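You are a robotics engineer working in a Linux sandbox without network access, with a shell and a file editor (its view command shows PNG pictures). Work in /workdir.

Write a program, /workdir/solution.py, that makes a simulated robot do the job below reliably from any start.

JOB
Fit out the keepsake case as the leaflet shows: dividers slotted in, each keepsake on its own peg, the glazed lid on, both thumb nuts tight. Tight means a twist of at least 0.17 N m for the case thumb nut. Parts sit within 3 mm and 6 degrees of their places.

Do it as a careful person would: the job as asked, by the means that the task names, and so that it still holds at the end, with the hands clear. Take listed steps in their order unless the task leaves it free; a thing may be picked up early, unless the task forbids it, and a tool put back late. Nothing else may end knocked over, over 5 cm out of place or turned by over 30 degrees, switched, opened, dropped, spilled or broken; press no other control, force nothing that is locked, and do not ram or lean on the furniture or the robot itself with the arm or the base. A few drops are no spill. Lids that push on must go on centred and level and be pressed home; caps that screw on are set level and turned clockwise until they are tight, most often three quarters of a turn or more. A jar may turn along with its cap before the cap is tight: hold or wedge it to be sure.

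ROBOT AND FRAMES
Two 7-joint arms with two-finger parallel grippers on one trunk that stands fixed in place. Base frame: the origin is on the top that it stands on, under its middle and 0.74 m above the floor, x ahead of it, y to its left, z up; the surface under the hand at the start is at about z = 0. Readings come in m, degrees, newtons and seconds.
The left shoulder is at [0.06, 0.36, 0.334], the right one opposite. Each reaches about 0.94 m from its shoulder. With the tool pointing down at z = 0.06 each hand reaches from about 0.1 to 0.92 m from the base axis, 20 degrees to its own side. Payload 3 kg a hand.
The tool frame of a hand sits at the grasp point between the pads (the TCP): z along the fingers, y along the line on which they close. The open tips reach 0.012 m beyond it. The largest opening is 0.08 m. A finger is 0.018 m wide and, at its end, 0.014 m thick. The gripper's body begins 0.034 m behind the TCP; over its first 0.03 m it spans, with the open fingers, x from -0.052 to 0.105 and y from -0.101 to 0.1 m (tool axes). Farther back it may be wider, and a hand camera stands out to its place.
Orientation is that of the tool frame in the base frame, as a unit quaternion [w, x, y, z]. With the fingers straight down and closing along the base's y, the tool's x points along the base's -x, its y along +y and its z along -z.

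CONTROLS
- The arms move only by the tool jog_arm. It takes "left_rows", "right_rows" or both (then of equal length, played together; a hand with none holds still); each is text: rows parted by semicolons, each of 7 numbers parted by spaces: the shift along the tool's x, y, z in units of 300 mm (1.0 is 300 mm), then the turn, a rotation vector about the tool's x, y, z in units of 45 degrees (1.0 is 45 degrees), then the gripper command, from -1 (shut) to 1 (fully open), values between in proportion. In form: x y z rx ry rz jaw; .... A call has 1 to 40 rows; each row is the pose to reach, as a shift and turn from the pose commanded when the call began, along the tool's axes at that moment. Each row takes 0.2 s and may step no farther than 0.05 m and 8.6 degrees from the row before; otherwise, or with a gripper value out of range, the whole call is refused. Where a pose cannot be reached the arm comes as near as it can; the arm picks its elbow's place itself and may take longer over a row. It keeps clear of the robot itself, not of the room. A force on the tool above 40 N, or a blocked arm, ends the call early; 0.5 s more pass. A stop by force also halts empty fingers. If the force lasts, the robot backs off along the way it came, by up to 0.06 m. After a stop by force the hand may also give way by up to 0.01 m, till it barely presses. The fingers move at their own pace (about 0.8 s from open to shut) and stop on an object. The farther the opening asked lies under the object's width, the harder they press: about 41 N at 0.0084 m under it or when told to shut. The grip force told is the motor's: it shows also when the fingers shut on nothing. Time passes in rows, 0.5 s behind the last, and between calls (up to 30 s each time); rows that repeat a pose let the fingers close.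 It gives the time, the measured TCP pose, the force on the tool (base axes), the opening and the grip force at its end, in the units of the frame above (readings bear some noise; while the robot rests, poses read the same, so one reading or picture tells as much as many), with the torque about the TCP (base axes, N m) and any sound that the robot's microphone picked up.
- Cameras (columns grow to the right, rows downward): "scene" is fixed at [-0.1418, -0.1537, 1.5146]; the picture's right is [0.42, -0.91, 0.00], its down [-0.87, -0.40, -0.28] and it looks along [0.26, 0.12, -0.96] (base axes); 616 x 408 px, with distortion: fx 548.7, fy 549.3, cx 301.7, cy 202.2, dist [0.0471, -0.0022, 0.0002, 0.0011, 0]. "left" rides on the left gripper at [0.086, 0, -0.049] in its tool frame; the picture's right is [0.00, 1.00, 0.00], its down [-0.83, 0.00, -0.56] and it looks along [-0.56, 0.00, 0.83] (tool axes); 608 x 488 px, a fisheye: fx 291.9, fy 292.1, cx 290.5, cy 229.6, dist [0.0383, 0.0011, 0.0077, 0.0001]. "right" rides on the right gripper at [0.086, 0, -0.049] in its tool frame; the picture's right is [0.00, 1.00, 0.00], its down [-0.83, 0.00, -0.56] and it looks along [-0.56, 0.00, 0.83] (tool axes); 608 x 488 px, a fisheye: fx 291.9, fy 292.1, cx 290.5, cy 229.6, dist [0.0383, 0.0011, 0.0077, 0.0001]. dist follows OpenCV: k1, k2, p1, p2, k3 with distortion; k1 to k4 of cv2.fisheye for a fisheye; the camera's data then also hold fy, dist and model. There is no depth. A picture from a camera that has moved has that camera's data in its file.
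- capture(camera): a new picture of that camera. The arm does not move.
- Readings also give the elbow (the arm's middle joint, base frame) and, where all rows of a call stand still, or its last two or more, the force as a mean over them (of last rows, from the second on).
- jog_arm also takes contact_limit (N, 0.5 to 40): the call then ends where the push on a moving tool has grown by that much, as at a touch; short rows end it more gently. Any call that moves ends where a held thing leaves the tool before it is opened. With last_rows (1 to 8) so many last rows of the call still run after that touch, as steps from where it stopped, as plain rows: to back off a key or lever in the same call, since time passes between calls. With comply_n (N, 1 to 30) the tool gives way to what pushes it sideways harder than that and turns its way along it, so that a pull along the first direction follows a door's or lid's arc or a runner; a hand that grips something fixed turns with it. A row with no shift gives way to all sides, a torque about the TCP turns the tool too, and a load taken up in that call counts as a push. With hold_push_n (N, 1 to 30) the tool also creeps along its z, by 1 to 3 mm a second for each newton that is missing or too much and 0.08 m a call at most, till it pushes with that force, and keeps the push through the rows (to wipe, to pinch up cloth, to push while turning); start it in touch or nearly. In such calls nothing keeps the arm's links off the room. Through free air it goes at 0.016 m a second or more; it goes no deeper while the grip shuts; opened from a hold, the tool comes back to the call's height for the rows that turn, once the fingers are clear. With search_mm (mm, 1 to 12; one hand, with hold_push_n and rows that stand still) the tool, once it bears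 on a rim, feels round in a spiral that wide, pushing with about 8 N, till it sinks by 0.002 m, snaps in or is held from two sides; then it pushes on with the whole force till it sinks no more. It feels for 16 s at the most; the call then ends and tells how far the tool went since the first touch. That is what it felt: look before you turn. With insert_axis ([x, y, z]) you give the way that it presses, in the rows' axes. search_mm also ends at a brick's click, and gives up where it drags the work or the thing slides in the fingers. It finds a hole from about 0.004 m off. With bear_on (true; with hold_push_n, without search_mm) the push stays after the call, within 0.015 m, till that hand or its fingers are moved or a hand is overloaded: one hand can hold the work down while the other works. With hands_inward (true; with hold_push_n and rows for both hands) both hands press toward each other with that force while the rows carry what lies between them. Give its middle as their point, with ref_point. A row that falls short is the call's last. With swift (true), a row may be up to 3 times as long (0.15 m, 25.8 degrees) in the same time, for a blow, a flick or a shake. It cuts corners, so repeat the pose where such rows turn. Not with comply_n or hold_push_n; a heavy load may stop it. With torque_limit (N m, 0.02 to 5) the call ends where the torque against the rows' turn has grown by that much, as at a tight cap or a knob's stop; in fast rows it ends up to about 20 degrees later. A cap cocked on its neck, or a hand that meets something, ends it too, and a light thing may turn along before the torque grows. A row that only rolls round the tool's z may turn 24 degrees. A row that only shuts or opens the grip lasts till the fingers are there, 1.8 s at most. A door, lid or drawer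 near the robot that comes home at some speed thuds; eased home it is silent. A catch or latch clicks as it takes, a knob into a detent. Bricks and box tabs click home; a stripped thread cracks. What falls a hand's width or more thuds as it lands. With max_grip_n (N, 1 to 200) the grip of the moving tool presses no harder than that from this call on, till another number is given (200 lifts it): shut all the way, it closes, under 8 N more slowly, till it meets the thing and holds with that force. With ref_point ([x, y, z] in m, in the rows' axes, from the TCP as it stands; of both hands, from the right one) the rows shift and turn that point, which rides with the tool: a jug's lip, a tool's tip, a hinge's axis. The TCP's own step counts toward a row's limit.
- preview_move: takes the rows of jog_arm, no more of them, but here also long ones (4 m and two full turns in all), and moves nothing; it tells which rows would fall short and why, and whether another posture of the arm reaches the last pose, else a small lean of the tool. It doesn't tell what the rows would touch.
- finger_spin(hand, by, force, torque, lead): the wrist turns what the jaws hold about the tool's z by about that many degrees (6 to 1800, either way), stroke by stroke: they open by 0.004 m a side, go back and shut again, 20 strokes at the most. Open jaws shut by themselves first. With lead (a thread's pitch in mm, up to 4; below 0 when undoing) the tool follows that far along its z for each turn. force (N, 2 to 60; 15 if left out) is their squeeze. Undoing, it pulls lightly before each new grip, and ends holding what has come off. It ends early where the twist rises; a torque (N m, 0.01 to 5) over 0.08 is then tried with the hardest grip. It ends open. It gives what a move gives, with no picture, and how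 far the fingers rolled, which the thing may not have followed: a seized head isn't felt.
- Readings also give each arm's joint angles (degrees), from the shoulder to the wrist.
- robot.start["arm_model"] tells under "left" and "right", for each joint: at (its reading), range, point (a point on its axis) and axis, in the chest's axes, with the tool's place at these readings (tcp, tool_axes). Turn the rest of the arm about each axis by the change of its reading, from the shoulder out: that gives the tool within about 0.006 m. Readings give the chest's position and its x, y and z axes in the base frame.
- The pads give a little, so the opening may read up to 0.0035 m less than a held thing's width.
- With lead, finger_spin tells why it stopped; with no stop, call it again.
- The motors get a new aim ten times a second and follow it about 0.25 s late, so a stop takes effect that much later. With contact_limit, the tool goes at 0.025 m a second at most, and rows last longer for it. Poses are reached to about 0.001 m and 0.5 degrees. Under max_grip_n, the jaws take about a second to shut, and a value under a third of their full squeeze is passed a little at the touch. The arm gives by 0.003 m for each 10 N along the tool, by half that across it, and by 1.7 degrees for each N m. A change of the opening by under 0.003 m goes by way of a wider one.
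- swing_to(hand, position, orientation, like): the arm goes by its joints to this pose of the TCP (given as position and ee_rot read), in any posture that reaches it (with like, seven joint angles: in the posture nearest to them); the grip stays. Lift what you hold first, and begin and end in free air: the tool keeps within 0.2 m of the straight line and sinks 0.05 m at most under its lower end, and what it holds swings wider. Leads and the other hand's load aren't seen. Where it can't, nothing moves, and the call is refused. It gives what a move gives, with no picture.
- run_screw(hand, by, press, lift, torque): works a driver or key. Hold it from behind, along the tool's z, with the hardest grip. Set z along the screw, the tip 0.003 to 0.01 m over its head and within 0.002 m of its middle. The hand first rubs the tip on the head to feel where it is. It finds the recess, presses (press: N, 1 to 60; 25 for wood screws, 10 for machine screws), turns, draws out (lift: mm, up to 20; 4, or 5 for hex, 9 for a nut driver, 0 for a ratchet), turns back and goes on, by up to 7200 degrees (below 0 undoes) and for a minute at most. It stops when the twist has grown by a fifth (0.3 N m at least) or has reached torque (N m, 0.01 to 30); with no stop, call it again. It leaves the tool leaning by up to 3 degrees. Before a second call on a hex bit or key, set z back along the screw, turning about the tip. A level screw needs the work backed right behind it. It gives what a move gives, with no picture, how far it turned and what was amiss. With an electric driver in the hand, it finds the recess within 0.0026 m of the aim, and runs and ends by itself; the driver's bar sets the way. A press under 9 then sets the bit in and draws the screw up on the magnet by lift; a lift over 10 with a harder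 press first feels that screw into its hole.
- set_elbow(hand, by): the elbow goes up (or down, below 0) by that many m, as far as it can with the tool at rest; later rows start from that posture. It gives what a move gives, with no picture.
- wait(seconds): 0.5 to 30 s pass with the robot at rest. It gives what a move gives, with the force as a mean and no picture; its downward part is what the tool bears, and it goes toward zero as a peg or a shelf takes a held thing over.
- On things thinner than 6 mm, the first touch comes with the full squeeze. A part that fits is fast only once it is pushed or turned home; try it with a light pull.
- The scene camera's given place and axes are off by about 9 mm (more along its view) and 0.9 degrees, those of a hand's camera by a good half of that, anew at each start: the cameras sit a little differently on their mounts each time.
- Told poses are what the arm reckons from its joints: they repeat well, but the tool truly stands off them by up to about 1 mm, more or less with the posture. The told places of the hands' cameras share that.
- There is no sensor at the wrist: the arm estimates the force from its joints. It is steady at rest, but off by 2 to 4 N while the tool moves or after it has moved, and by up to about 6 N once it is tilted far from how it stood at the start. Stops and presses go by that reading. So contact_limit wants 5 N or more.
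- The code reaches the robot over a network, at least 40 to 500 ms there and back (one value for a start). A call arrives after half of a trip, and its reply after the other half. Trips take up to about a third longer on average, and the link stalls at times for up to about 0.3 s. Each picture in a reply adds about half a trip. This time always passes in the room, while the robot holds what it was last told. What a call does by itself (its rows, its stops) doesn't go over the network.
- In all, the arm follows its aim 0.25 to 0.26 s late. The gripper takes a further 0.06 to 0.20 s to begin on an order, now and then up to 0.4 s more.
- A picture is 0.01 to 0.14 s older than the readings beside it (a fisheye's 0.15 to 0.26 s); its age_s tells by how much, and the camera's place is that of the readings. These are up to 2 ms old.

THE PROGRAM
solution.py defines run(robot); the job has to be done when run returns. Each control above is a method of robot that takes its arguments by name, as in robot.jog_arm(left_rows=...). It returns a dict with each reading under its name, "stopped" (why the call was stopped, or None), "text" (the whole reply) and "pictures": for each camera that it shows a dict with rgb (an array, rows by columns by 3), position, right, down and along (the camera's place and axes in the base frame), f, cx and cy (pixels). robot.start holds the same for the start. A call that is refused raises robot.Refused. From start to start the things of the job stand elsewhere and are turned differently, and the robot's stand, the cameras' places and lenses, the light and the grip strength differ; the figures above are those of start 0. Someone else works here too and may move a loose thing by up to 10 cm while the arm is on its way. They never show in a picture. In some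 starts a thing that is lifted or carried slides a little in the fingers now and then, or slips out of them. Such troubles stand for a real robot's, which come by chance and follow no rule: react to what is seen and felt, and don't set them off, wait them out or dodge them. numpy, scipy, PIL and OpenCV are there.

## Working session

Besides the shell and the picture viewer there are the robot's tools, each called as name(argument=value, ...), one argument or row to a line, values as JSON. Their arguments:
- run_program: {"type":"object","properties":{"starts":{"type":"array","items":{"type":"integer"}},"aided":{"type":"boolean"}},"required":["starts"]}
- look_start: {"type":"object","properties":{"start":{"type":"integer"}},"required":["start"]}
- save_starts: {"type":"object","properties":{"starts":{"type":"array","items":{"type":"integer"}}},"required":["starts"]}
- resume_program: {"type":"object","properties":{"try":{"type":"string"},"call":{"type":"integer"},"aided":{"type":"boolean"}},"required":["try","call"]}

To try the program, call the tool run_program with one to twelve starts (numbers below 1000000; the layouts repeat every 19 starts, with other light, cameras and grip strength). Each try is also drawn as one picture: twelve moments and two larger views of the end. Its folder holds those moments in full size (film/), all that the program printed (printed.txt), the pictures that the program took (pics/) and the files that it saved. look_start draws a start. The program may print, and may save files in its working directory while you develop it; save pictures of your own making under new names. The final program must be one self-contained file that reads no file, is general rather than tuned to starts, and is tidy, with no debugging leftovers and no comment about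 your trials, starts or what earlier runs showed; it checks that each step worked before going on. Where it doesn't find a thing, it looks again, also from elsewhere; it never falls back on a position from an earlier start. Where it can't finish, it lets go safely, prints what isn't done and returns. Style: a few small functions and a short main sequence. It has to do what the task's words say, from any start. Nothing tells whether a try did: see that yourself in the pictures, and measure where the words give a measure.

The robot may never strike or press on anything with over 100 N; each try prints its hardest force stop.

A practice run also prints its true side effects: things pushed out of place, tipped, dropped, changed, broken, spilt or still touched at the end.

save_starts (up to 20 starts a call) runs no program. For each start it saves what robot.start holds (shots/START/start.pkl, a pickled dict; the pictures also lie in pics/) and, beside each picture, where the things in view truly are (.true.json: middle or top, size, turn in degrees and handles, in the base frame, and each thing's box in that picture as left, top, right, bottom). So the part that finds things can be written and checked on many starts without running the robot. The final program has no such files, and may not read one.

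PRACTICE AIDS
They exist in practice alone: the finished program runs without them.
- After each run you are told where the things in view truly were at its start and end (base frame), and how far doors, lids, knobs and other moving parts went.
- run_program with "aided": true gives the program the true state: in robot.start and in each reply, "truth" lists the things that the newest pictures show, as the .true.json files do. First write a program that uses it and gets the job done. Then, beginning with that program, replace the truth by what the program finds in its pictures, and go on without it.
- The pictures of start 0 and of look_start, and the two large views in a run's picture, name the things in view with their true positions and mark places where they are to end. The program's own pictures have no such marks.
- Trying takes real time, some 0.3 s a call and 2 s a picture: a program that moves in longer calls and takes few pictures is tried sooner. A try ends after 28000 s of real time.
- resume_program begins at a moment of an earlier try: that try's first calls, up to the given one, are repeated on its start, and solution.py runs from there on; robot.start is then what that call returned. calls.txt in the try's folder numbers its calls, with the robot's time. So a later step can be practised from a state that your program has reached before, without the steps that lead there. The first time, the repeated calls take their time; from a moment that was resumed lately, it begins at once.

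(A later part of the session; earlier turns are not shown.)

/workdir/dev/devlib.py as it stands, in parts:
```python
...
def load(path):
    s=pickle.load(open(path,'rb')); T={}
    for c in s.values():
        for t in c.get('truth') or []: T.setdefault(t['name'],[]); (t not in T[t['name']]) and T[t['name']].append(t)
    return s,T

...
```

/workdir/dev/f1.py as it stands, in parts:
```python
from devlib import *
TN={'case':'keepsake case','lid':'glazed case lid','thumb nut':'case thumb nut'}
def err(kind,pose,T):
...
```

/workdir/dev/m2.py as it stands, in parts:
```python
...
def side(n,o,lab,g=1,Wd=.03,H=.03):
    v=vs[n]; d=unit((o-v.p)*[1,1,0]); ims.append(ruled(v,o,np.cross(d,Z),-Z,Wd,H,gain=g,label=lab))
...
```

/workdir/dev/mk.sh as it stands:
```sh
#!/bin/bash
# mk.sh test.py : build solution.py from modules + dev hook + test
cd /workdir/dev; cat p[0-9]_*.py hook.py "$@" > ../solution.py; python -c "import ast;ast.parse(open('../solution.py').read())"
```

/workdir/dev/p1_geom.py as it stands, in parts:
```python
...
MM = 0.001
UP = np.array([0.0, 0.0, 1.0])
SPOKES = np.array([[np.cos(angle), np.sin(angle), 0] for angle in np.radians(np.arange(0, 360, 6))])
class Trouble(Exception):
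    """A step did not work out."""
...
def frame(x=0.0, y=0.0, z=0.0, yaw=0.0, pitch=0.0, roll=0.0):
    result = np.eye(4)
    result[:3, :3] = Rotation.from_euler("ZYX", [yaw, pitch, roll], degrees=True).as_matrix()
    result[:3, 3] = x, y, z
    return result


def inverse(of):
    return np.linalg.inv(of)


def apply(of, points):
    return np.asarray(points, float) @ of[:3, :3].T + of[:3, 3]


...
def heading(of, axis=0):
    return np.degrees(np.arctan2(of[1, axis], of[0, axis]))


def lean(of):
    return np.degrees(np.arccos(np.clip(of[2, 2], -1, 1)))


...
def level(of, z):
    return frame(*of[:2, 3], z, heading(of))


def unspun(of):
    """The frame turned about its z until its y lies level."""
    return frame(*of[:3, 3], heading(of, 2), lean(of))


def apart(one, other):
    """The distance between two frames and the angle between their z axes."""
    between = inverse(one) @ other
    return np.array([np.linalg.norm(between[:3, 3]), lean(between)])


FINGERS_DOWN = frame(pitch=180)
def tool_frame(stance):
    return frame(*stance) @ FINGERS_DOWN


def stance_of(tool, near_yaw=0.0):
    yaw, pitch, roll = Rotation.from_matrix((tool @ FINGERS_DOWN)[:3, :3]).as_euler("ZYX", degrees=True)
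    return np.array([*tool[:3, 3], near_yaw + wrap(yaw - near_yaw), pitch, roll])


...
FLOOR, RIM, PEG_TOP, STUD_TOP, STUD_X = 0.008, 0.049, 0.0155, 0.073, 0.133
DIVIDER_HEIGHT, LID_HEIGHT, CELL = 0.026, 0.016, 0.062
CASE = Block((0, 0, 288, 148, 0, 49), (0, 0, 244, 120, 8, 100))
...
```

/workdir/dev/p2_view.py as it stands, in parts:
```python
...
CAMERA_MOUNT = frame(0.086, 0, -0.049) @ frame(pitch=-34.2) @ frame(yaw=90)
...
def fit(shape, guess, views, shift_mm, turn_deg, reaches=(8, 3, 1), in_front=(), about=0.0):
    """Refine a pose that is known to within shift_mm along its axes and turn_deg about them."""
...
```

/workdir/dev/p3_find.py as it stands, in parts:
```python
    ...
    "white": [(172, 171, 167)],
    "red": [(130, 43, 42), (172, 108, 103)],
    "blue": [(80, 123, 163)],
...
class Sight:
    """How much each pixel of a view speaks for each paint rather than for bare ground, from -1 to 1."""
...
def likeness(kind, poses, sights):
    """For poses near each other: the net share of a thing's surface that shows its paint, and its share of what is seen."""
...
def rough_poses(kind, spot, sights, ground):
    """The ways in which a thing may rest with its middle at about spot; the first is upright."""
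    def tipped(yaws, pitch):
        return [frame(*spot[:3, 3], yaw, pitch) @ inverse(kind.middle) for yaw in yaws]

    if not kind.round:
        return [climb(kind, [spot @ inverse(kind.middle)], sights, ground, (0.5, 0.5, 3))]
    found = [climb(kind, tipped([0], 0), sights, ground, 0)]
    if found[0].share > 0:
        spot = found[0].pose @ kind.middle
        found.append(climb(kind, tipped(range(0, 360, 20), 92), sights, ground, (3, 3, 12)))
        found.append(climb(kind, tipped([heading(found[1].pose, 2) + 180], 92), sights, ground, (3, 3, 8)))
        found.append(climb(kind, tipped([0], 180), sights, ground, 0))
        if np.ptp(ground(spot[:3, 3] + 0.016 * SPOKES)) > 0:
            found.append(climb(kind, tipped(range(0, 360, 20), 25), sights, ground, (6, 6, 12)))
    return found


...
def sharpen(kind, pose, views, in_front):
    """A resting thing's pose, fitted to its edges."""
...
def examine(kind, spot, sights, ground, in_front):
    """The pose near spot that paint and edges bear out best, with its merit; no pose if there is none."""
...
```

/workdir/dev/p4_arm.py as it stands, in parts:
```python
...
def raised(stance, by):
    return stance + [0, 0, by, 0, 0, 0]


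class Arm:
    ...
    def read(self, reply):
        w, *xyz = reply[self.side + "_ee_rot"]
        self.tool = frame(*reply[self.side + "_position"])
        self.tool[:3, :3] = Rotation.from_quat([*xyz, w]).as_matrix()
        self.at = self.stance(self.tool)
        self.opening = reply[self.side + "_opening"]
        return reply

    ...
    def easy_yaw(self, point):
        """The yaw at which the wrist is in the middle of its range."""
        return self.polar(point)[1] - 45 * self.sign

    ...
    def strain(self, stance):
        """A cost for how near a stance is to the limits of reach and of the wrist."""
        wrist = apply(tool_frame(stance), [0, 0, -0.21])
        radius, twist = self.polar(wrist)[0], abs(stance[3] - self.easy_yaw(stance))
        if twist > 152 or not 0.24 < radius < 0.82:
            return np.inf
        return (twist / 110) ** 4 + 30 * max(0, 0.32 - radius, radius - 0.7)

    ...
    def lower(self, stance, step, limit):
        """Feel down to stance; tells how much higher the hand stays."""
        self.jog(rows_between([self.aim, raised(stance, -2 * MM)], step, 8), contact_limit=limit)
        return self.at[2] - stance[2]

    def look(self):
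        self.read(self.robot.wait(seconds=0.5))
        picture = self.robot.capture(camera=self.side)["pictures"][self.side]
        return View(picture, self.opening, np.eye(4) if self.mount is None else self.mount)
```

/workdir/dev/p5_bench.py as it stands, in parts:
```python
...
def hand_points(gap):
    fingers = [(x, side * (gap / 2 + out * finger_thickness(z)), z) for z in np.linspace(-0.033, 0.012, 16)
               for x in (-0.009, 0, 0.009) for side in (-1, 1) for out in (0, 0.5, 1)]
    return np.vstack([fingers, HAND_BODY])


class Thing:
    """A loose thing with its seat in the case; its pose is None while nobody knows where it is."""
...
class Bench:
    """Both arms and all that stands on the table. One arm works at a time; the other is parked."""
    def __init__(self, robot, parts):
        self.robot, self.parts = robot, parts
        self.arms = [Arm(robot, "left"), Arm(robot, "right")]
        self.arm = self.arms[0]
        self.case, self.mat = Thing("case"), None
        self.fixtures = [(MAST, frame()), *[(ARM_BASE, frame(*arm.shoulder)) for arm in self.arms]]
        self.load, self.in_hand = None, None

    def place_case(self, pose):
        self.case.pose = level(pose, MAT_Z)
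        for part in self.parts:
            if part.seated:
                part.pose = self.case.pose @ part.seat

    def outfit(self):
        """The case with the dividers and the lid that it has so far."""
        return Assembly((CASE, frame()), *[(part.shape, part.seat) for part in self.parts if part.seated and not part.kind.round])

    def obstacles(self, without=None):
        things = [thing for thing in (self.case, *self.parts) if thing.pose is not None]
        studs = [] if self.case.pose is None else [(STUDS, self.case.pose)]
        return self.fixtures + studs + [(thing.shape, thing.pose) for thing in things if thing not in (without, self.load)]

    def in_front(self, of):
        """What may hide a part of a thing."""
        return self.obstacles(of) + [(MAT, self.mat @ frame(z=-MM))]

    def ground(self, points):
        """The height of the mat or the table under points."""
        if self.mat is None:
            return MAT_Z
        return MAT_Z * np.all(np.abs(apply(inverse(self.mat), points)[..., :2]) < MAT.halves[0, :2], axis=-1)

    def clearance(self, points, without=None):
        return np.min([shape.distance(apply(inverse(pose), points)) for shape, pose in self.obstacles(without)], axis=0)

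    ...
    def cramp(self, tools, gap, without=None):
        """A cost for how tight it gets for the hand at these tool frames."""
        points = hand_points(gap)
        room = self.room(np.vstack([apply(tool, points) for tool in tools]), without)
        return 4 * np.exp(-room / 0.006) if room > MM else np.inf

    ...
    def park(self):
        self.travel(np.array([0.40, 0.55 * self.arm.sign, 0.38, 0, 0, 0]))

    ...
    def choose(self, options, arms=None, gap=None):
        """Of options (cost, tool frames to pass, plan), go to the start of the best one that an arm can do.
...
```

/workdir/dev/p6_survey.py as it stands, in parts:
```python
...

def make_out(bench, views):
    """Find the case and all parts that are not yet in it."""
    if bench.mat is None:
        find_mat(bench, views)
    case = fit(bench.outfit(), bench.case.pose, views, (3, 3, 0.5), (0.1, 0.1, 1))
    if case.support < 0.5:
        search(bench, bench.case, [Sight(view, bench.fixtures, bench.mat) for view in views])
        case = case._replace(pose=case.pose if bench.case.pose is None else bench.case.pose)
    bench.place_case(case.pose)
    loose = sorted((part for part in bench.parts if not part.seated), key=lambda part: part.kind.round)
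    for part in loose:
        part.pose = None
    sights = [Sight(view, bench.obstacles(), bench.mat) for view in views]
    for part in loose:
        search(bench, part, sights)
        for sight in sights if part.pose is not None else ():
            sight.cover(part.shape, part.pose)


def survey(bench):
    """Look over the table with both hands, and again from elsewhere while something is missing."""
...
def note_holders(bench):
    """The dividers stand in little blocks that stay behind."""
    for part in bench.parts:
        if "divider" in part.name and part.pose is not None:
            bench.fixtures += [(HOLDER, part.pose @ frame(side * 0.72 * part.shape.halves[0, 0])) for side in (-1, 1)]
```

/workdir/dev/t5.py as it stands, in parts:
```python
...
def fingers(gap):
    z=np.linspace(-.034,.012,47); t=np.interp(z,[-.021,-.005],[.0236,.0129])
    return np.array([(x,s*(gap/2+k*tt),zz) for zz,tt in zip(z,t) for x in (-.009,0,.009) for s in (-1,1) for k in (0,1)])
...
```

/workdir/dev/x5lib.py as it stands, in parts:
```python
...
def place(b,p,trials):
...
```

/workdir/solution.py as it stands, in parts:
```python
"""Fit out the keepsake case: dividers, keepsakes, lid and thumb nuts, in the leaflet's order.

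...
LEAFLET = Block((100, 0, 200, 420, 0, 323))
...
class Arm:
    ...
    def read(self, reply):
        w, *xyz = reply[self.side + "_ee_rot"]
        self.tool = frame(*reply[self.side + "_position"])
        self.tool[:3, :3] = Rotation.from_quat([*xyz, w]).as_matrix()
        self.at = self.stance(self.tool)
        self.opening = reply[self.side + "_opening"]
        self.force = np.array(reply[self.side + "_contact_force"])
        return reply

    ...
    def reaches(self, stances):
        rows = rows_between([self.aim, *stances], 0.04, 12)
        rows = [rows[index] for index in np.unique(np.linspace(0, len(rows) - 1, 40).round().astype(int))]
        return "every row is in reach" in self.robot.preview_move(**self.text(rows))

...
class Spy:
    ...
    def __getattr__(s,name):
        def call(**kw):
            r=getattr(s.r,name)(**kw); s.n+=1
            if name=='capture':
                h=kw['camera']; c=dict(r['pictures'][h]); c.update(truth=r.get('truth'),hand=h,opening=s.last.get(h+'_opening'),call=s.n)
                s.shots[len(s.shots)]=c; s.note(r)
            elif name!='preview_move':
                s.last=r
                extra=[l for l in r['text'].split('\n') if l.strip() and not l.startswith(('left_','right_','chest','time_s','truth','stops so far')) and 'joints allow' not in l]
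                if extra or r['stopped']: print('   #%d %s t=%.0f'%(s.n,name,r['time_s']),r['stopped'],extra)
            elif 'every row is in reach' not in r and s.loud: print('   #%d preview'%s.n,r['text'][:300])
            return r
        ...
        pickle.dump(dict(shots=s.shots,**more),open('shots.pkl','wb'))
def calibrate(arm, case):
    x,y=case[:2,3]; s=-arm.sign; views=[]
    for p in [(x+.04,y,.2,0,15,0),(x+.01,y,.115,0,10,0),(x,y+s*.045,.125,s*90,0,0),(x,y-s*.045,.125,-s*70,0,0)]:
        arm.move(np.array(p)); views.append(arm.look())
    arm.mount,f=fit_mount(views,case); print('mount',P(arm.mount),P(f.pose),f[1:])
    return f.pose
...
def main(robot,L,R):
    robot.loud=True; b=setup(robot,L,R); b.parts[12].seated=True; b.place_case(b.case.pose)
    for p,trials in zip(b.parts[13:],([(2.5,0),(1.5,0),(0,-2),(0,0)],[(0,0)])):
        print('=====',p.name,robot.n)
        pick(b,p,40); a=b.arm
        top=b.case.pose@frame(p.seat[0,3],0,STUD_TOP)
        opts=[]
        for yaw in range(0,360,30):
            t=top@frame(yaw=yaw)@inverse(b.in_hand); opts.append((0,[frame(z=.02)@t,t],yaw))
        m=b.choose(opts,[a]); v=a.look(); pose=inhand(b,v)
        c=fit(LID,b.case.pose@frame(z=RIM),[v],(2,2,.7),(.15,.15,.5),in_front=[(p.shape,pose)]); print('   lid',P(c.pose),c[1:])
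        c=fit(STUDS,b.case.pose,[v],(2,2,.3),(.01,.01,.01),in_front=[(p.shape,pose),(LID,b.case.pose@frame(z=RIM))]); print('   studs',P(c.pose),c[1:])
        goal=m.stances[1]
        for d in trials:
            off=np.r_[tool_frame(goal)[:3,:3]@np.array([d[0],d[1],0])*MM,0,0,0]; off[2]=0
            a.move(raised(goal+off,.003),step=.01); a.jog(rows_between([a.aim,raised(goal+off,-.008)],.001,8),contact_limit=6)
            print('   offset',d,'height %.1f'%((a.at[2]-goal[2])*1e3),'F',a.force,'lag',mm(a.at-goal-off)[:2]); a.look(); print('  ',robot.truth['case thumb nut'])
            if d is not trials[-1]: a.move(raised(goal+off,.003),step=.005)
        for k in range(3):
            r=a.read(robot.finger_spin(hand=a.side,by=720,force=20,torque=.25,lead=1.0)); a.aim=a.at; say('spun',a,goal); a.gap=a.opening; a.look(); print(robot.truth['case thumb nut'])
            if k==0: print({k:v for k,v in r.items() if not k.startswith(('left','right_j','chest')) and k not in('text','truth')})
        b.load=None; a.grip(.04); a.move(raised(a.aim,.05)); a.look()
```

```bash
cd /workdir/dev; sed -i 's/    if found\[0\].share > 0:/    if found[0].share > -0.25:/; s/"red": \[(130, 43, 42), (172, 108, 103)\]/"red": [(130, 43, 42), (168, 100, 96), (172, 140, 135)]/' p3_find.py
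OMP_NUM_THREADS=1 python f2.py 007_start1 007_start4 | grep -e light -e reel -e cone -e shell
cat > p7_steps.py <<'EOF'


# ---------------------------------------------------------------- taking a part

APPROACH = 0.11


def upright_grips(kind):
    """Tool frames, in the part's frame, from which it can go straight into the case."""
    if kind.round:
        return [frame(z=kind.hold, yaw=yaw) @ FINGERS_DOWN for yaw in range(0, 360, 15)]
    return [frame(x, y, kind.hold, yaw) @ FINGERS_DOWN for x, y in kind.handles for yaw in (0, 180)]


def slanted_grips(kind):
    """Tool frames for a keepsake or nut that lies on its side or stands in a tight place."""
    choices = itertools.product(range(0, 360, 30), range(-175, 180, 5), (3 * MM, 7 * MM))
    return [frame(z=kind.waist, yaw=yaw, pitch=slant) @ FINGERS_DOWN @ frame(z=-back) for yaw, slant, back in choices]


def set_down_pose(kind, in_hand):
    """The cost and the tool frame for setting a held thing down at the origin: standing if can be, else lying."""
    best, hand, skin = (np.inf, None), hand_points(kind.gap), apply(in_hand, kind.shape.skin())
    for pitch in range(-45, 66, 3):
        tool = tool_frame([0, 0, 0, 0, pitch])
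        points, tilt = apply(tool, skin), lean(tool @ in_hand)
        tool = frame(*-points.mean(0)[:2], -points[:, 2].min()) @ tool
        cost = abs(pitch) / 50 + (tilt / 6 if tilt < 13 else 6 + abs(tilt - 90) / 10)
        if cost < best[0] and apply(tool, hand)[:, 2].min() > 3 * MM:
            best = cost, tool
    return best


def grip_options(bench, part, grips, upright):
    for grip in grips:
        tool = part.pose @ grip
        _, pitch, roll = stance_of(tool)[3:]
        if -40 < pitch < 60 and abs(roll) < 12:
            tools = [tool @ frame(z=-back) for back in (APPROACH, 0.06, 0.04, 0.02, 0)]
            cost = bench.cramp(tools, part.kind.gap, part) + abs(pitch) / 50 + abs(roll) / 6
            if cost < np.inf:
                sight = np.linspace(apply(part.pose, 5 * MM * UP), (tool @ CAMERA_MOUNT)[:3, 3], 30)
                cost += 2 * (bench.room(sight, part) < 6 * MM) + (0 if upright else set_down_pose(part.kind, inverse(grip))[0])
                yield cost, tools[::4], grip


def approach(bench, part):
    """Bring a hand to a short way from the part. Returns its grip, and whether that lets it put the part in."""
    seat = bench.case.pose @ part.seat
    far = {arm: min(8, arm.strain(np.r_[seat[:3, 3], arm.easy_yaw(seat[:3, 3]), 0, 0])) for arm in bench.arms}
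    try:
        move = bench.choose(grip_options(bench, part, upright_grips(part.kind), True), far, part.kind.gap)
        return move.plan, far[move.arm] < 8
    except Trouble:
        if not part.kind.round:
            raise
    options = grip_options(bench, part, slanted_grips(part.kind), False)
    return bench.choose(options, dict.fromkeys(bench.arms, 0), part.kind.gap).plan, False


def check_bench(bench, view):
    """Notice things that are no longer where they were."""
    sight = Sight(view, bench.fixtures + [(CASE, bench.case.pose)], bench.mat)
    for part in bench.parts:
        if not part.seated and part.pose is not None and likeness(part.kind, part.pose[None], [sight])[1] < -0.45:
            part.pose = None
            raise Trouble(f"the {part.name} is no longer where it was")
    return sight


def close_look(bench, part):
    """Look at the part from where the hand is and find anew how it rests."""
    sight = check_bench(bench, bench.arm.look())
    part.pose = examine(part.kind, part.pose @ part.kind.middle, [sight], bench.ground, bench.in_front(part))[1]
    if part.pose is None:
        raise Trouble("it is not where it was")
    return sight.view


def close_in(bench, part, grip, views):
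    """Bring the fingers round the part, keeping it in sight."""
    arm = bench.arm
    for back, options in ((0.04, {}), (0, {"contact_limit": 10})):
        arm.move(arm.stance(part.pose @ grip @ frame(z=-back)), step=0.02, **options)
        views.append(arm.look())
        pose = sharpen(part.kind, part.pose, views, bench.in_front(part)).pose
        if fit(part.shape, pose, views[-1:], 0.5, 0.2, (1,), bench.in_front(part)).support < 0.4:
            part.pose = None
            raise Trouble("it is not where it was")
        part.pose = tidied(part, pose, part.pose)


def tidied(part, pose, before):
    """A round thing's pose with the turn about its own axis that it had before."""
    return pose @ frame(yaw=heading(inverse(pose) @ before)) if part.kind.round else pose


def take(bench, part):
    """Grip and lift a part. Tells whether it can go into the case in this grip."""
    for _ in range(3):
        before = part.pose = unspun(part.pose) if part.kind.round and lean(part.pose) > 1 else part.pose
        grip, direct = approach(bench, part)
        view = close_look(bench, part)
        part.pose = tidied(part, part.pose, before)
        if np.all(apart(before @ part.kind.middle, part.pose @ part.kind.middle) < (5 * MM, 8)):
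            break
    else:
        raise Trouble("the pictures disagree on how it rests")
    arm = bench.arm
    close_in(bench, part, grip, [view])
    in_hand = inverse(arm.tool) @ part.pose
    arm.grip(0, part.kind.force)
    arm.grip(0, part.kind.force)
    bench.load, part.pose = part, None
    bench.in_hand = frame(y=-(in_hand @ grip)[1, 3]) @ in_hand
    bench.width = arm.opening
    if part.kind.round and arm.opening < 4 * MM:
        raise Trouble("the fingers shut on nothing")
    arm.move(raised(arm.aim, 0.02), step=0.005)
    return direct


# ---------------------------------------------------------------- putting it down or in

def look_at_load(bench):
    """Find how the load sits in the fingers; returns the view."""
    view, kind = bench.arm.look(), bench.load.kind
    shift, turn = (1.5, (4, 4, 0.01)) if kind.round else ((1.5, 0.7, 1.5), (2, 1, 0.5))
    found = fit(kind.shape, view.tool @ bench.in_hand, [view], shift, turn, (10, 4, 1), about=inverse(bench.in_hand)[2, 3])
    if found.support < 0.45:
        raise Trouble("it does not show in the fingers as it should")
    bench.in_hand = inverse(view.tool) @ found.pose
    return view


def let_go(bench):
    """Open the fingers a little and draw them back."""
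    arm = bench.arm
    arm.grip(arm.opening + (3.5 * MM if bench.load and bench.load.kind.round else 0.012))
    bench.load = None
    for back, step in ((0.02, 0.005), (0.045, 0.02)):
        arm.move(arm.stance(tool_frame(arm.aim) @ frame(z=-back)), step=step)


def free_spots(bench, count=10):
    """Flat places on the mat with the most room about them."""
    spots = np.array([(x, y, 0.02) for x in np.arange(0.2, 0.5, 0.02) for y in np.arange(-0.24, 0.4, 0.02)])
    spots = spots[np.ptp(bench.ground(spots[:, None] + 0.035 * SPOKES), axis=1) == 0]
    merit = np.minimum(bench.clearance(spots), 0.08) - 0.1 * np.abs(spots[:, 1])
    return [frame(x, y, bench.ground(np.array([x, y, 0]))) for x, y, _ in spots[np.argsort(-merit)[:count * 4:4]]]


def set_down(bench):
    """Put the load on a free spot, upright if the grip allows, to take it anew."""
    part, arm = bench.load, bench.arm
    tool = set_down_pose(part.kind, bench.in_hand)[1]
    options = []
    for spot, yaw in itertools.product(free_spots(bench), range(0, 360, 30)):
        down = spot @ frame(yaw=yaw) @ tool
        tools = [frame(z=0.04) @ down, down, down @ frame(z=-0.065)]
        room = bench.clearance(apply(down @ bench.in_hand, part.shape.skin())).min()
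        options.append((bench.cramp(tools, part.kind.gap) + (np.inf if room < 0.01 else 0), tools, None))
    stance = bench.choose(options).stances[1]
    arm.move(raised(stance, 8 * MM), step=0.015)
    arm.lower(raised(stance, -MM), MM, 6)
    pose = arm.tool @ bench.in_hand
    let_go(bench)
    part.pose = pose if lean(pose) > 20 else level(pose, bench.ground(pose[:3, 3]))


def seat_options(bench, part):
    """Ways to hold the part in its seat, by the room that they leave for the fingers."""
    kind, hand = part.kind, hand_points(bench.arm.opening + 3.5 * MM)
    unturned = frame(yaw=-heading(FINGERS_DOWN @ bench.in_hand)) if kind.round else np.eye(4)
    leans = (0, -3, 3, -5, 5, -7, 7) if kind.round and kind.hold < 0.028 and kind.shape.height > 0.02 else (0,)
    for yaw, roll in itertools.product(range(0, 360, 15) if kind.round else (0, 180), leans):
        seat = part.seat @ frame(z=0.009 * np.radians(abs(roll)), yaw=yaw, roll=roll) @ unturned
        tool = bench.case.pose @ seat @ inverse(bench.in_hand)
        room = bench.room(apply(tool, hand))
        if room > -3 * MM:
            yield 1.5 * max(0, 4 - room / MM) + abs(roll) / 10, [frame(z=hover(kind)) @ tool, tool], seat


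def hover(kind):
    """How high over its seat a part waits while the hand takes aim."""
    return kind.entry + (0.042 if kind.round and kind.shape.height > 0.02 else 0.009)


def take_aim(bench, part):
    """Hover over the seat and look at both the part and the case; returns the stance that seats it."""
    arm = bench.arm
    for _ in range(3):
        before = bench.in_hand
        seat = bench.choose(seat_options(bench, part)).plan
        view = look_at_load(bench)
        hiding = [(part.shape, view.tool @ bench.in_hand)] + [(each.shape, each.pose) for each in bench.parts if each.seated and each.kind.round]
        case = fit(bench.outfit(), bench.case.pose, [view], (2.5, 2.5, 0.7), (0.15, 0.15, 0.7), in_front=hiding)
        if case.support < 0.5:
            raise Trouble("the case is not where it was")
        bench.place_case(case.pose)
        if np.all(apart(before, bench.in_hand) < (4 * MM, 6)):
            break
    return arm.stance(case.pose @ seat @ inverse(bench.in_hand) @ inverse(view.tool) @ arm.tool)


def insert(bench, part):
    """Lower the part into its seat; where it catches, lift it, take aim again and try a little to one side."""
    arm, kind = bench.arm, part.kind
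    for attempt in range(9):
        goal = take_aim(bench, part)
        aside = max(0, attempt - 1) ** 0.5 * (1.2 * MM if kind.round else 0.45 * MM)
        goal[:2] += aside * SPOKES[attempt * 23 % 60, :2]
        arm.move(raised(goal, kind.entry + 4 * MM), step=0.01)
        left = arm.lower(goal, MM, 7) if kind.round else arm.lower(goal, 1.4 * MM, 12)
        if left < (kind.entry + 2 * MM if part.name == "thumb nut" else 5 * MM if kind.round else 2.5 * MM):
            return
        arm.move(raised(goal, hover(kind)), step=0.005)
    raise Trouble("it does not go in")


def check_seat(bench, part):
    """Look whether the part sits in its seat."""
    arm = bench.arm
    arm.grip(0.05)
    view, seat = arm.look(), bench.case.pose @ part.seat
    found = fit(part.shape, seat, [view], 1, (1.5, 1.5, 0.01) if part.kind.round else 0.3, (4, 1), bench.obstacles(part))
    if found.support < 0.4 or np.any(apart(seat, found.pose) > (3 * MM, 6)):
        raise Trouble("it does not sit in its place")
    part.seated, part.pose = True, seat


# ---------------------------------------------------------------- the thumb nuts

TWIST = 0.26


def tighten(bench, part):
    """Spin the nut down its stud until the twist is reached."""
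    arm, seat = bench.arm, bench.case.pose @ part.seat
    nut, bench.load = arm.tool @ bench.in_hand, None
    for by in (360, 1080, 1080, 1080, 1080):
        reply = arm.read(bench.robot.finger_spin(hand=arm.side, by=by, force=20, torque=TWIST, lead=1.0))
        arm.aim, arm.gap = arm.at, arm.opening
        guess = frame(*arm.at[:2], max(seat[2, 3], nut[2, 3] - reply["fingers rolled"] / 360 * MM))
        found = fit(part.shape, guess, [arm.look()], (1.5, 1.5, 1), (0.1, 0.1, 0.01))
        if found.support < 0.5:
            raise Trouble("it did not take the thread")
        nut = found.pose
        if reply["fingers rolled"] < by - 1 and nut[2, 3] < seat[2, 3] + 2 * MM:
            bench.place_case(frame(*(nut - seat)[:3, 3]) @ bench.case.pose)
            return
        arm.move(np.r_[nut[:2, 3], nut[2, 3] + part.kind.hold, arm.aim[3], 0, 0])
    raise Trouble("it does not come tight")


# ---------------------------------------------------------------- the job

def leaflet_parts():
    """The parts in the leaflet's order, with their seats; the case's x runs to the right, its y to the back."""
    keepsakes = ["urchin shell", "pine cone", "thread reel", "table bell",
                 "bottle cork", "chess pawn", "toy lighthouse", "painted egg"]
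    return [Thing("long divider", frame(z=FLOOR)),
            *[Thing("short divider", frame(x, 0, FLOOR, 90)) for x in (-CELL, CELL, 0)],
            *[Thing(name, frame((n % 4 - 1.5) * CELL, (0.5 - n // 4) * CELL, FLOOR)) for n, name in enumerate(keepsakes)],
            Thing("lid", frame(z=RIM)),
            *[Thing("thumb nut", frame(x, 0, RIM + LID_HEIGHT)) for x in (STUD_X, -STUD_X)]]


def free_hand(bench):
    """After trouble: set down what the hand still holds, and back away."""
    arm = bench.arm
    arm.read(bench.robot.wait(seconds=0.5))
    if bench.load and arm.opening > max(0.6 * bench.width, 0.8 * MM):
        try:
            arm.move(raised(arm.aim, 0.03), step=0.005)
            return set_down(bench)
        except Trouble as trouble:
            print("It could not be set down:", trouble)
    try:
        let_go(bench)
    except Trouble as trouble:
        print("The hand could not back away:", trouble)


def install(bench, part):
    """Get one part into its place, looking for it again and trying anew after any trouble."""
    for _ in range(8):
        try:
            if part.pose is None or bench.unsure:
                survey(bench)
                bench.unsure = False
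            if part.pose is None:
                raise Trouble("it is nowhere to be seen")
            if not take(bench, part):
                look_at_load(bench)
                set_down(bench)
                continue
            insert(bench, part)
            if part.name == "thumb nut":
                tighten(bench, part)
            let_go(bench)
            return check_seat(bench, part)
        except Trouble as trouble:
            print(f"{part.name}: {trouble}")
            bench.unsure = True
            free_hand(bench)
    raise Trouble(f"the {part.name} could not be put in its place")


def run(robot):
    bench = Bench(robot, leaflet_parts())
    try:
        for bench.arm in bench.arms:
            bench.arm.move(raised(bench.arm.aim, max(0, 0.37 - bench.arm.aim[2])))
            bench.park()
        survey(bench)
        note_holders(bench)
        for part in bench.parts:
            install(bench, part)
        bench.park()
        print("The case is fitted out.")
    except (Trouble, robot.Refused) as trouble:
        print(f"Stopped: {trouble}. Not done:", ", ".join(part.name for part in bench.parts if not part.seated))
EOF
sed -i 's/        self.load, self.in_hand = None, None/        self.load, self.in_hand, self.width = None, None, 0.0\n        self.unsure = False/' p5_bench.py
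```

```text
urchin shell    err [-1. -0. -0.] tilt 0/0 [225,174,155,177,218] 0:0.74 84:0.67 101:0.68 172:0.75 17:0.77 [-21,-11,-12,-19] [-37,-18,-19,-41,-22] [-41,-12,-12,-37,-22] 6.6s
pine cone       err [-1.  0. -1.] tilt 102/103 [121,135,128,103] 0:0.80 102:0.99 95:0.74 172:0.87 [2,-6,-6,0] [-5,-18,-18,-9,-1] [-24,-31,-34,-29,-19] 6.6s
thread reel     err [-0. -0.  0.] tilt 0/0 [132,90,87,68] 0:0.80 86:0.57 91:0.56 [18,-3,-11,-15] [-48,-28,-37,-10,-34] [-28,-26,-31,-8,-20] 5.9s
toy lighthouse  err [-1. -0.  1.] tilt 0/0 [81,33,28,27] 0:0.83 [-23,-15,-23,-21,-8] [-59] [-40,-51,-53,-53] 3.4s
urchin shell    err [-1.  0.  0.] tilt 0/0 [228,184,164,178] 0:0.75 77:0.69 77:0.67 176:0.79 [-44,-22,-24,-34] [-20,-5,-6,-19] [-34,-10,-9,-28] 4.3s
pine cone       err [ 0. -0. -1.] tilt 0/0 [106,95,65,100,128] 0:0.88 94:0.65 175:0.83 10:0.79 [13,13,15,7] [-28,-31,-33,-31] [-22,-30,-44,-28] 4.4s
thread reel     err [ 1. -0.  0.] tilt 0/0 [119,107,84,80] 0:0.80 82:0.72 82:0.63 168:0.83 [-69] [-62] [-50,-14,-58,-1] 3.4s
toy lighthouse  err [-0. -0. -0.] tilt 95/92 [-12,62,32,2] 95:0.84 [-28,-25,-26,-17] [86,116,81,107] 0:0.28 92:0.17 110:0.39 174:0.32 [81,114,76,106] 0:0.24 99:0.19 114:0.36 177:0.47 5.2s
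```

```bash
cd /workdir/dev; df -h /workdir | tail -1; cp hook.py hook_old.py; cat > hook.py <<'EOF'


# ---------------------------------------------------------------- DEV ONLY
import pickle, time, traceback, builtins, resource
np.set_printoptions(precision=4, suppress=True, linewidth=250)
def P(T): return np.r_[T[:3,3]*1000,Rotation.from_matrix(T[:3,:3]).as_euler('ZYX',degrees=True)].round(1).tolist()
def mm(v): return (v*[1e3,1e3,1e3,1,1,1]).round(1).tolist()
TN={'case':'keepsake case','lid':'glazed case lid','thumb nut':'case thumb nut'}
LOG=open('log.txt','w',buffering=1); DEV=dict(fits=[],states=[],depth=0)
def log(*a): builtins.print('#%d t%.0f'%(DEV['spy'].n,DEV['spy'].last['time_s']),*a,file=LOG)
def print(*a): log('PRINT',*a); builtins.print(*a)
class Spy:
    def __init__(s, robot):
        s.r=robot; s.start=robot.start; s.Refused=robot.Refused; s.n=0; s.shots={}; s.last=robot.start; s.truth={}; DEV['spy']=s; s.note(robot.start)
    def note(s,r):
        names={t['name'] for t in r.get('truth') or []}
        b=DEV.get('bench')
        for n in names:
            new=[t for t in r['truth'] if t['name']==n]; old=s.truth.get(n)
            if old and not (b and b.load and TN.get(b.load.name,b.load.name)==n):
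                for t in new:
                    o=min(old,key=lambda o:np.linalg.norm(np.subtract(o['centre'],t['centre'])))
                    if np.linalg.norm(np.subtract(o['centre'],t['centre']))>.0025 and len(new)<=len(old) and not (b and DEV.get('part') and TN.get(DEV['part'].name,DEV['part'].name)==n and t['centre'][2]>.025 and abs(t['centre'][0]-b.case.pose[0,3])<.08): log('TRUTH-CHANGE',n,o['centre'],'->',t['centre'],'tilt',t['tilt'])
            if old and len(new)<len(old): 
                for t in new: old=sorted(old,key=lambda o:np.linalg.norm(np.subtract(o['centre'],t['centre'])))[1:]
                new=new+old
            s.truth[n]=new
    def __getattr__(s,name):
        def call(**kw):
            r=getattr(s.r,name)(**kw); s.n+=1
            if name=='capture':
                h=kw['camera']; c={k:v for k,v in r['pictures'][h].items() if k!='rgb'}; c.update(truth=r.get('truth'),hand=h,opening=s.last.get(h+'_opening'),call=s.n)
                s.shots[s.n]=c; s.note(r)
            elif name!='preview_move':
                s.last=r
                extra=[l[:200] for l in r['text'].split('\n') if l.strip() and not l.startswith(('left_','right_','chest','time_s','truth','stops so far')) and 'joints allow' not in l and 'as much as was asked' not in l]
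                if extra or (r['stopped'] and 'as much as was asked' not in r['stopped']): log(name,'STOP' if r['stopped'] else '',r['stopped'],extra)
            elif 'every row is in reach' not in r: log('preview',r['text'][:160].replace('\n',' '))
            return r
        return call
def nearest_truth(name,c):
    ts=DEV['spy'].truth.get(TN.get(name,name))
    return min(ts,key=lambda t:np.linalg.norm(np.subtract(t['centre'],c))) if ts else None
def terr(thing,pose=None):
    pose=thing.pose if pose is None else pose
    if pose is None: return 'NONE '+str([(t['centre'],t['tilt']) for t in DEV['spy'].truth.get(TN.get(thing.name,thing.name),[])])
    c=(pose@thing.kind.middle)[:3,3]; t=nearest_truth(thing.name,c)
    if t is None: return 'at %s tilt %d'%((c*1e3).round().tolist(),lean(pose))
    e=(c-t['centre'])*1e3; bad=np.linalg.norm(e[:2])>6 or abs(lean(pose)-t['tilt'])>15
    return '%sat %s err %s tilt %d/%d'%('BAD ' if bad else '',(c*1e3).round().tolist(),e.round(1).tolist(),lean(pose),t['tilt'])
def state(b):
    return dict(call=DEV['spy'].n,arm=b.arm.side,mounts=[a.mount for a in b.arms],gaps=[a.gap for a in b.arms],case=b.case.pose,mat=b.mat,parts=[(p.pose,p.seated) for p in b.parts],fix=[(('leaflet' if s is LEAFLET else 'holder'),p) for s,p in b.fixtures[3:]])
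def dump(): pickle.dump(dict(shots=DEV['spy'].shots,states=DEV['states']),open('meta.pkl','wb'))
def watch(name,after=None,before=None,owner=None):
    old=getattr(owner,name) if owner else globals()[name]
    def new(*a,**k):
        n=len(DEV['fits']); pre=before(*a) if before else None
        try: r=old(*a,**k)
        except Trouble as e:
            log(name,'TROUBLE',e,' '.join(DEV['fits'][n:][-12:])); raise
        if after:
            m=after(r,pre,*a)
            if m is not None: log(name,m,'|',' '.join(DEV['fits'][n:][-12:]))
        return r
    setattr(owner,name,new) if owner else globals().__setitem__(name,new)
_fit=fit
def fit(*a,**k):
    r=_fit(*a,**k); DEV['fits'].append('%s%.2f/%d'%('' if lean(r.pose)<3 else '%d:'%lean(r.pose),r.support,r.count)); DEV['fit']=r; return r
def pre_install(b,p):
    DEV['part']=p; DEV['states'].append(state(b)); dump(); log('=====',p.name,'cpu %.0f'%time.process_time())
def held(b): return str(P(FINGERS_DOWN@b.in_hand))+' '+terr(b.load,b.arm.tool@b.in_hand)
watch('search',lambda r,_,b,t,s: t.name+' '+terr(t))
watch('calibrate',lambda r,_,b,v: '%s mount %s case %s'%(b.arm.side,P(b.arm.mount),P(b.case.pose)))
watch('install',None,pre_install)
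watch('approach',lambda r,_,b,p: '%s %s direct %s'%(b.arm.side,mm(b.arm.aim),r[1]))
watch('close_look',lambda r,_,b,p: terr(p))
watch('close_in',lambda r,_,b,p,g,v: terr(p))
watch('take',lambda r,_,b,p: 'width %.1f in hand %s'%(b.width*1e3,P(FINGERS_DOWN@b.in_hand)))
watch('look_at_load',lambda r,pre,b: 'change %s %s'%(P(inverse(pre)@b.in_hand),terr(b.load,b.arm.tool@b.in_hand)),lambda b:b.in_hand)
watch('take_aim',lambda r,_,b,p: 'goal %s case %s %s'%(mm(r),P(b.case.pose)[:4],(nearest_truth('case',np.zeros(3)) or {}).get('centre')))
watch('lower',lambda r,_,a,s,*k: 'left %.1f lag %s F %s'%(r*1e3,mm(a.at-s)[:4],DEV['spy'].last[a.side+'_contact_force']),owner=Arm)
watch('set_down',lambda r,p,b: terr(p),lambda b:b.load)
watch('check_seat',lambda r,_,b,p: terr(p)+' fit '+str(P(inverse(p.pose)@DEV['fit'].pose)))
watch('tighten',lambda r,_,b,p: str(DEV['spy'].truth.get('case thumb nut')))
watch('make_out',lambda r,_,b,v: 'mat %s case %s'%(P(b.mat),P(b.case.pose)))
_Bench=Bench
class Bench(_Bench):
    def __init__(s,*a): super().__init__(*a); DEV['bench']=s
_run=run
def run(robot):
    robot=Spy(robot)
    try: globals().get('main',_run)(robot)
    except Exception: print(traceback.format_exc())
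    log('END cpu %.0f rss %.0f MB'%(time.process_time(),resource.getrusage(resource.RUSAGE_SELF).ru_maxrss/1e3)); dump()
EOF
./mk.sh; python - <<'EOF'
import os; os.chdir('/tmp'); import runpy; runpy.run_path('/workdir/solution.py'); print('ok')
EOF
python -m pyflakes ../solution.py 2>&1 | head
```

```text
/dev/vda        252G  1.8G   80G   3% /
ok
python3.13: No module named pyflakes
```

run_program(
  starts=[0,4,6],
  aided=true,
)

```text
start 0: the program ran to its end; ended at 2008 s after 1066 calls; force stops 1, the hardest at 40 N; side effects: none; picture: runs/017_start0/film.png
truly, at the start (base frame, m): keepsake case middle [0.407, 0.115, 0.046], turned -90.0 degrees; long divider middle [0.289, 0.115, 0.022], turned -90.0 degrees; short divider middle [0.242, 0.195, 0.022], turned -90.0 degrees; short divider middle [0.242, 0.035, 0.022], turned -90.0 degrees; short divider middle [0.197, 0.115, 0.022], turned -90.0 degrees; urchin shell middle [0.271, -0.251, 0.011], turned 7.0 degrees; pine cone middle [0.385, -0.061, 0.028], turned -73.0 degrees; thread reel middle [0.131, 0.072, 0.016], turned 82.0 degrees; table bell middle [0.297, -0.053, 0.027], turned -177.0 degrees; bottle cork middle [0.472, -0.221, 0.027], turned -78.0 degrees; chess pawn middle [0.402, -0.107, 0.028], turned -66.0 degrees; toy lighthouse middle [0.176, -0.193, 0.028], turned -145.0 degrees; painted egg middle [0.115, -0.097, 0.017], turned 172.0 degrees; glazed case lid middle [0.368, 0.452, 0.017], turned -50.0 degrees; case thumb nut middle [0.453, -0.095, 0.014], turned 23.0 degrees; case thumb nut middle [0.4, -0.189, 0.014], turned -60.0 degrees
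truly, at the end (base frame, m): keepsake case middle [0.408, 0.107, 0.046], turned -90.0 degrees; long divider middle [0.408, 0.107, 0.03], turned -90.0 degrees; short divider middle [0.407, 0.045, 0.03], turned 0.0 degrees; short divider middle [0.408, 0.107, 0.03], turned 0.0 degrees; short divider middle [0.408, 0.169, 0.03], turned 0.0 degrees; urchin shell middle [0.421, 0.187, 0.032], turned -81.0 degrees; pine cone middle [0.385, -0.061, 0.028], turned -73.0 degrees; thread reel middle [0.131, 0.072, 0.016], turned 82.0 degrees; table bell middle [0.297, -0.053, 0.027], turned -177.0 degrees; bottle cork middle [0.472, -0.221, 0.027], turned -78.0 degrees; chess pawn middle [0.402, -0.107, 0.028], turned -66.0 degrees; toy lighthouse middle [0.176, -0.193, 0.028], turned -145.0 degrees; painted egg middle [0.115, -0.097, 0.017], turned 172.0 degrees; glazed case lid middle [0.368, 0.452, 0.017], turned -50.0 degrees; case thumb nut middle [0.453, -0.095, 0.014], turned 23.0 degrees; case thumb nut middle [0.4, -0.189, 0.014], turned -60.0 degrees
No look from there: no hand finds room to get there
long divider: it does not show in the fingers as it should
long divider: it does not go in
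long divider: it does not show in the fingers as it should
short divider: it does not go in
urchin shell: the left hand did not get through
urchin shell: the left hand did not get through
It could not be set down: the left hand did not get through
urchin shell: it is nowhere to be seen
urchin shell: it is nowhere to be seen
urchin shell: it is nowhere to be seen
urchin shell: it is nowhere to be seen
urchin shell: it is nowhere to be seen
urchin shell: it is nowhere to be seen
Stopped: the urchin shell could not be put in its place. Not done: urchin shell, pine cone, thread reel, table bell, bottle cork, chess pawn, toy lighthouse, painted egg, lid, thumb nut, thumb nut

start 4: the program ran to its end; ended at 1212 s after 564 calls; force stops 11, the hardest at 58 N; side effects: none; picture: runs/017_start4/film.png
truly, at the start (base frame, m): keepsake case middle [0.4, 0.118, 0.046], turned -90.0 degrees; long divider middle [0.282, 0.117, 0.022], turned -90.0 degrees; short divider middle [0.235, 0.197, 0.022], turned -90.0 degrees; short divider middle [0.236, 0.037, 0.022], turned -90.0 degrees; short divider middle [0.19, 0.117, 0.022], turned -90.0 degrees; urchin shell middle [0.288, -0.12, 0.02], turned -24.0 degrees; pine cone middle [0.226, -0.246, 0.019], turned 101.0 degrees; thread reel middle [0.609, -0.151, 0.016], turned -86.0 degrees; table bell middle [0.267, -0.19, 0.027], turned -67.0 degrees; bottle cork middle [0.497, -0.197, 0.027], turned 5.0 degrees; chess pawn middle [0.126, -0.012, 0.01], turned 109.0 degrees; toy lighthouse middle [0.29, -0.268, 0.011], turned 178.0 degrees; painted egg middle [0.378, -0.262, 0.017], turned -126.0 degrees; glazed case lid middle [0.288, 0.401, 0.017], turned -167.0 degrees; case thumb nut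 middle [0.089, 0.159, 0.005], turned -177.0 degrees; case thumb nut middle [0.091, -0.114, 0.005], turned 21.0 degrees
truly, at the end (base frame, m): keepsake case middle [0.4, 0.119, 0.046], turned -90.0 degrees; long divider middle [0.401, 0.119, 0.03], turned -90.0 degrees; short divider middle [0.4, 0.119, 0.03], turned 0.0 degrees; short divider middle [0.401, 0.057, 0.03], turned -180.0 degrees; short divider middle [0.4, 0.181, 0.03], turned -180.0 degrees; urchin shell middle [0.43, 0.212, 0.028], turned 47.0 degrees; pine cone middle [0.431, 0.151, 0.036], turned -94.0 degrees; thread reel middle [0.609, -0.151, 0.016], turned -86.0 degrees; table bell middle [0.267, -0.19, 0.027], turned -67.0 degrees; bottle cork middle [0.497, -0.197, 0.027], turned 5.0 degrees; chess pawn middle [0.126, -0.012, 0.01], turned 109.0 degrees; toy lighthouse middle [0.29, -0.268, 0.011], turned 178.0 degrees; painted egg middle [0.378, -0.262, 0.017], turned -126.0 degrees; glazed case lid middle [0.288, 0.401, 0.017], turned -167.0 degrees; case thumb nut middle [0.089, 0.159, 0.005], turned -177.0 degrees; case thumb nut middle [0.091, -0.114, 0.005], turned 21.0 degrees
No look from there: no hand finds room to get there
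urchin shell: it is not where it was
urchin shell: the left hand did not get through
thread reel: no hand finds room to get there
thread reel: no hand finds room to get there
thread reel: the right hand did not get through
thread reel: the right hand did not get through
thread reel: no hand finds room to get there
thread reel: the right hand did not get through
thread reel: the right hand did not get through
thread reel: the right hand did not get through
Stopped: the thread reel could not be put in its place. Not done: thread reel, table bell, bottle cork, chess pawn, toy lighthouse, painted egg, lid, thumb nut, thumb nut

start 6: the program ran to its end; ended at 1787 s after 883 calls; force stops 4, the hardest at 54 N; side effects: none; picture: runs/017_start6/film.png
truly, at the start (base frame, m): keepsake case middle [0.421, 0.202, 0.046], turned -95.0 degrees; long divider middle [0.289, 0.215, 0.022], turned -90.0 degrees; short divider middle [0.242, 0.295, 0.022], turned -90.0 degrees; short divider middle [0.242, 0.135, 0.022], turned -90.0 degrees; short divider middle [0.197, 0.215, 0.022], turned -90.0 degrees; urchin shell middle [0.114, 0.152, 0.011], turned -3.0 degrees; pine cone middle [0.418, -0.222, 0.019], turned -101.0 degrees; thread reel middle [0.296, 0.041, 0.025], turned 73.0 degrees; table bell middle [0.398, -0.022, 0.027], turned 36.0 degrees; bottle cork middle [0.496, -0.089, 0.027], turned 40.0 degrees; chess pawn middle [0.58, -0.03, 0.019], turned 81.0 degrees; toy lighthouse middle [0.489, -0.042, 0.028], turned -84.0 degrees; painted egg middle [0.074, -0.038, 0.017], turned -113.0 degrees; glazed case lid middle [0.3, 0.557, 0.017], turned 5.0 degrees; case thumb nut middle [0.111, 0.243, 0.005], turned 171.0 degrees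; case thumb nut middle [0.288, -0.141, 0.011], turned 120.0 degrees
truly, at the end (base frame, m): keepsake case middle [0.42, 0.198, 0.046], turned -95.0 degrees; long divider middle [0.421, 0.198, 0.03], turned -95.0 degrees; short divider middle [0.415, 0.136, 0.03], turned -5.0 degrees; short divider middle [0.426, 0.26, 0.03], turned -5.0 degrees; short divider middle [0.421, 0.198, 0.03], turned -5.0 degrees; urchin shell middle [0.46, 0.288, 0.028], turned 20.0 degrees; pine cone middle [0.463, -0.214, 0.012], turned -26.0 degrees; thread reel middle [0.296, 0.041, 0.025], turned 73.0 degrees; table bell middle [0.398, -0.022, 0.027], turned 36.0 degrees; bottle cork middle [0.496, -0.089, 0.027], turned 40.0 degrees; chess pawn middle [0.58, -0.03, 0.019], turned 81.0 degrees; toy lighthouse middle [0.489, -0.042, 0.028], turned -84.0 degrees; painted egg middle [0.074, -0.038, 0.017], turned -113.0 degrees; glazed case lid middle [0.3, 0.557, 0.017], turned 5.0 degrees; case thumb nut middle [0.111, 0.243, 0.005], turned 171.0 degrees; case thumb nut middle [0.288, -0.142, 0.011], turned 119.0 degrees
No look from there: no hand finds room to get there
urchin shell: it is not where it was
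urchin shell: the left hand did not get through
urchin shell: the left hand did not get through
urchin shell: the left hand did not get through
urchin shell: the left hand did not get through
urchin shell: it does not go in
pine cone: the pictures disagree on how it rests
pine cone: it is not where it was
pine cone: it is not where it was
Stopped: the pine cone could not be put in its place. Not done: pine cone, thread reel, table bell, bottle cork, chess pawn, toy lighthouse, painted egg, lid, thumb nut, thumb nut
```

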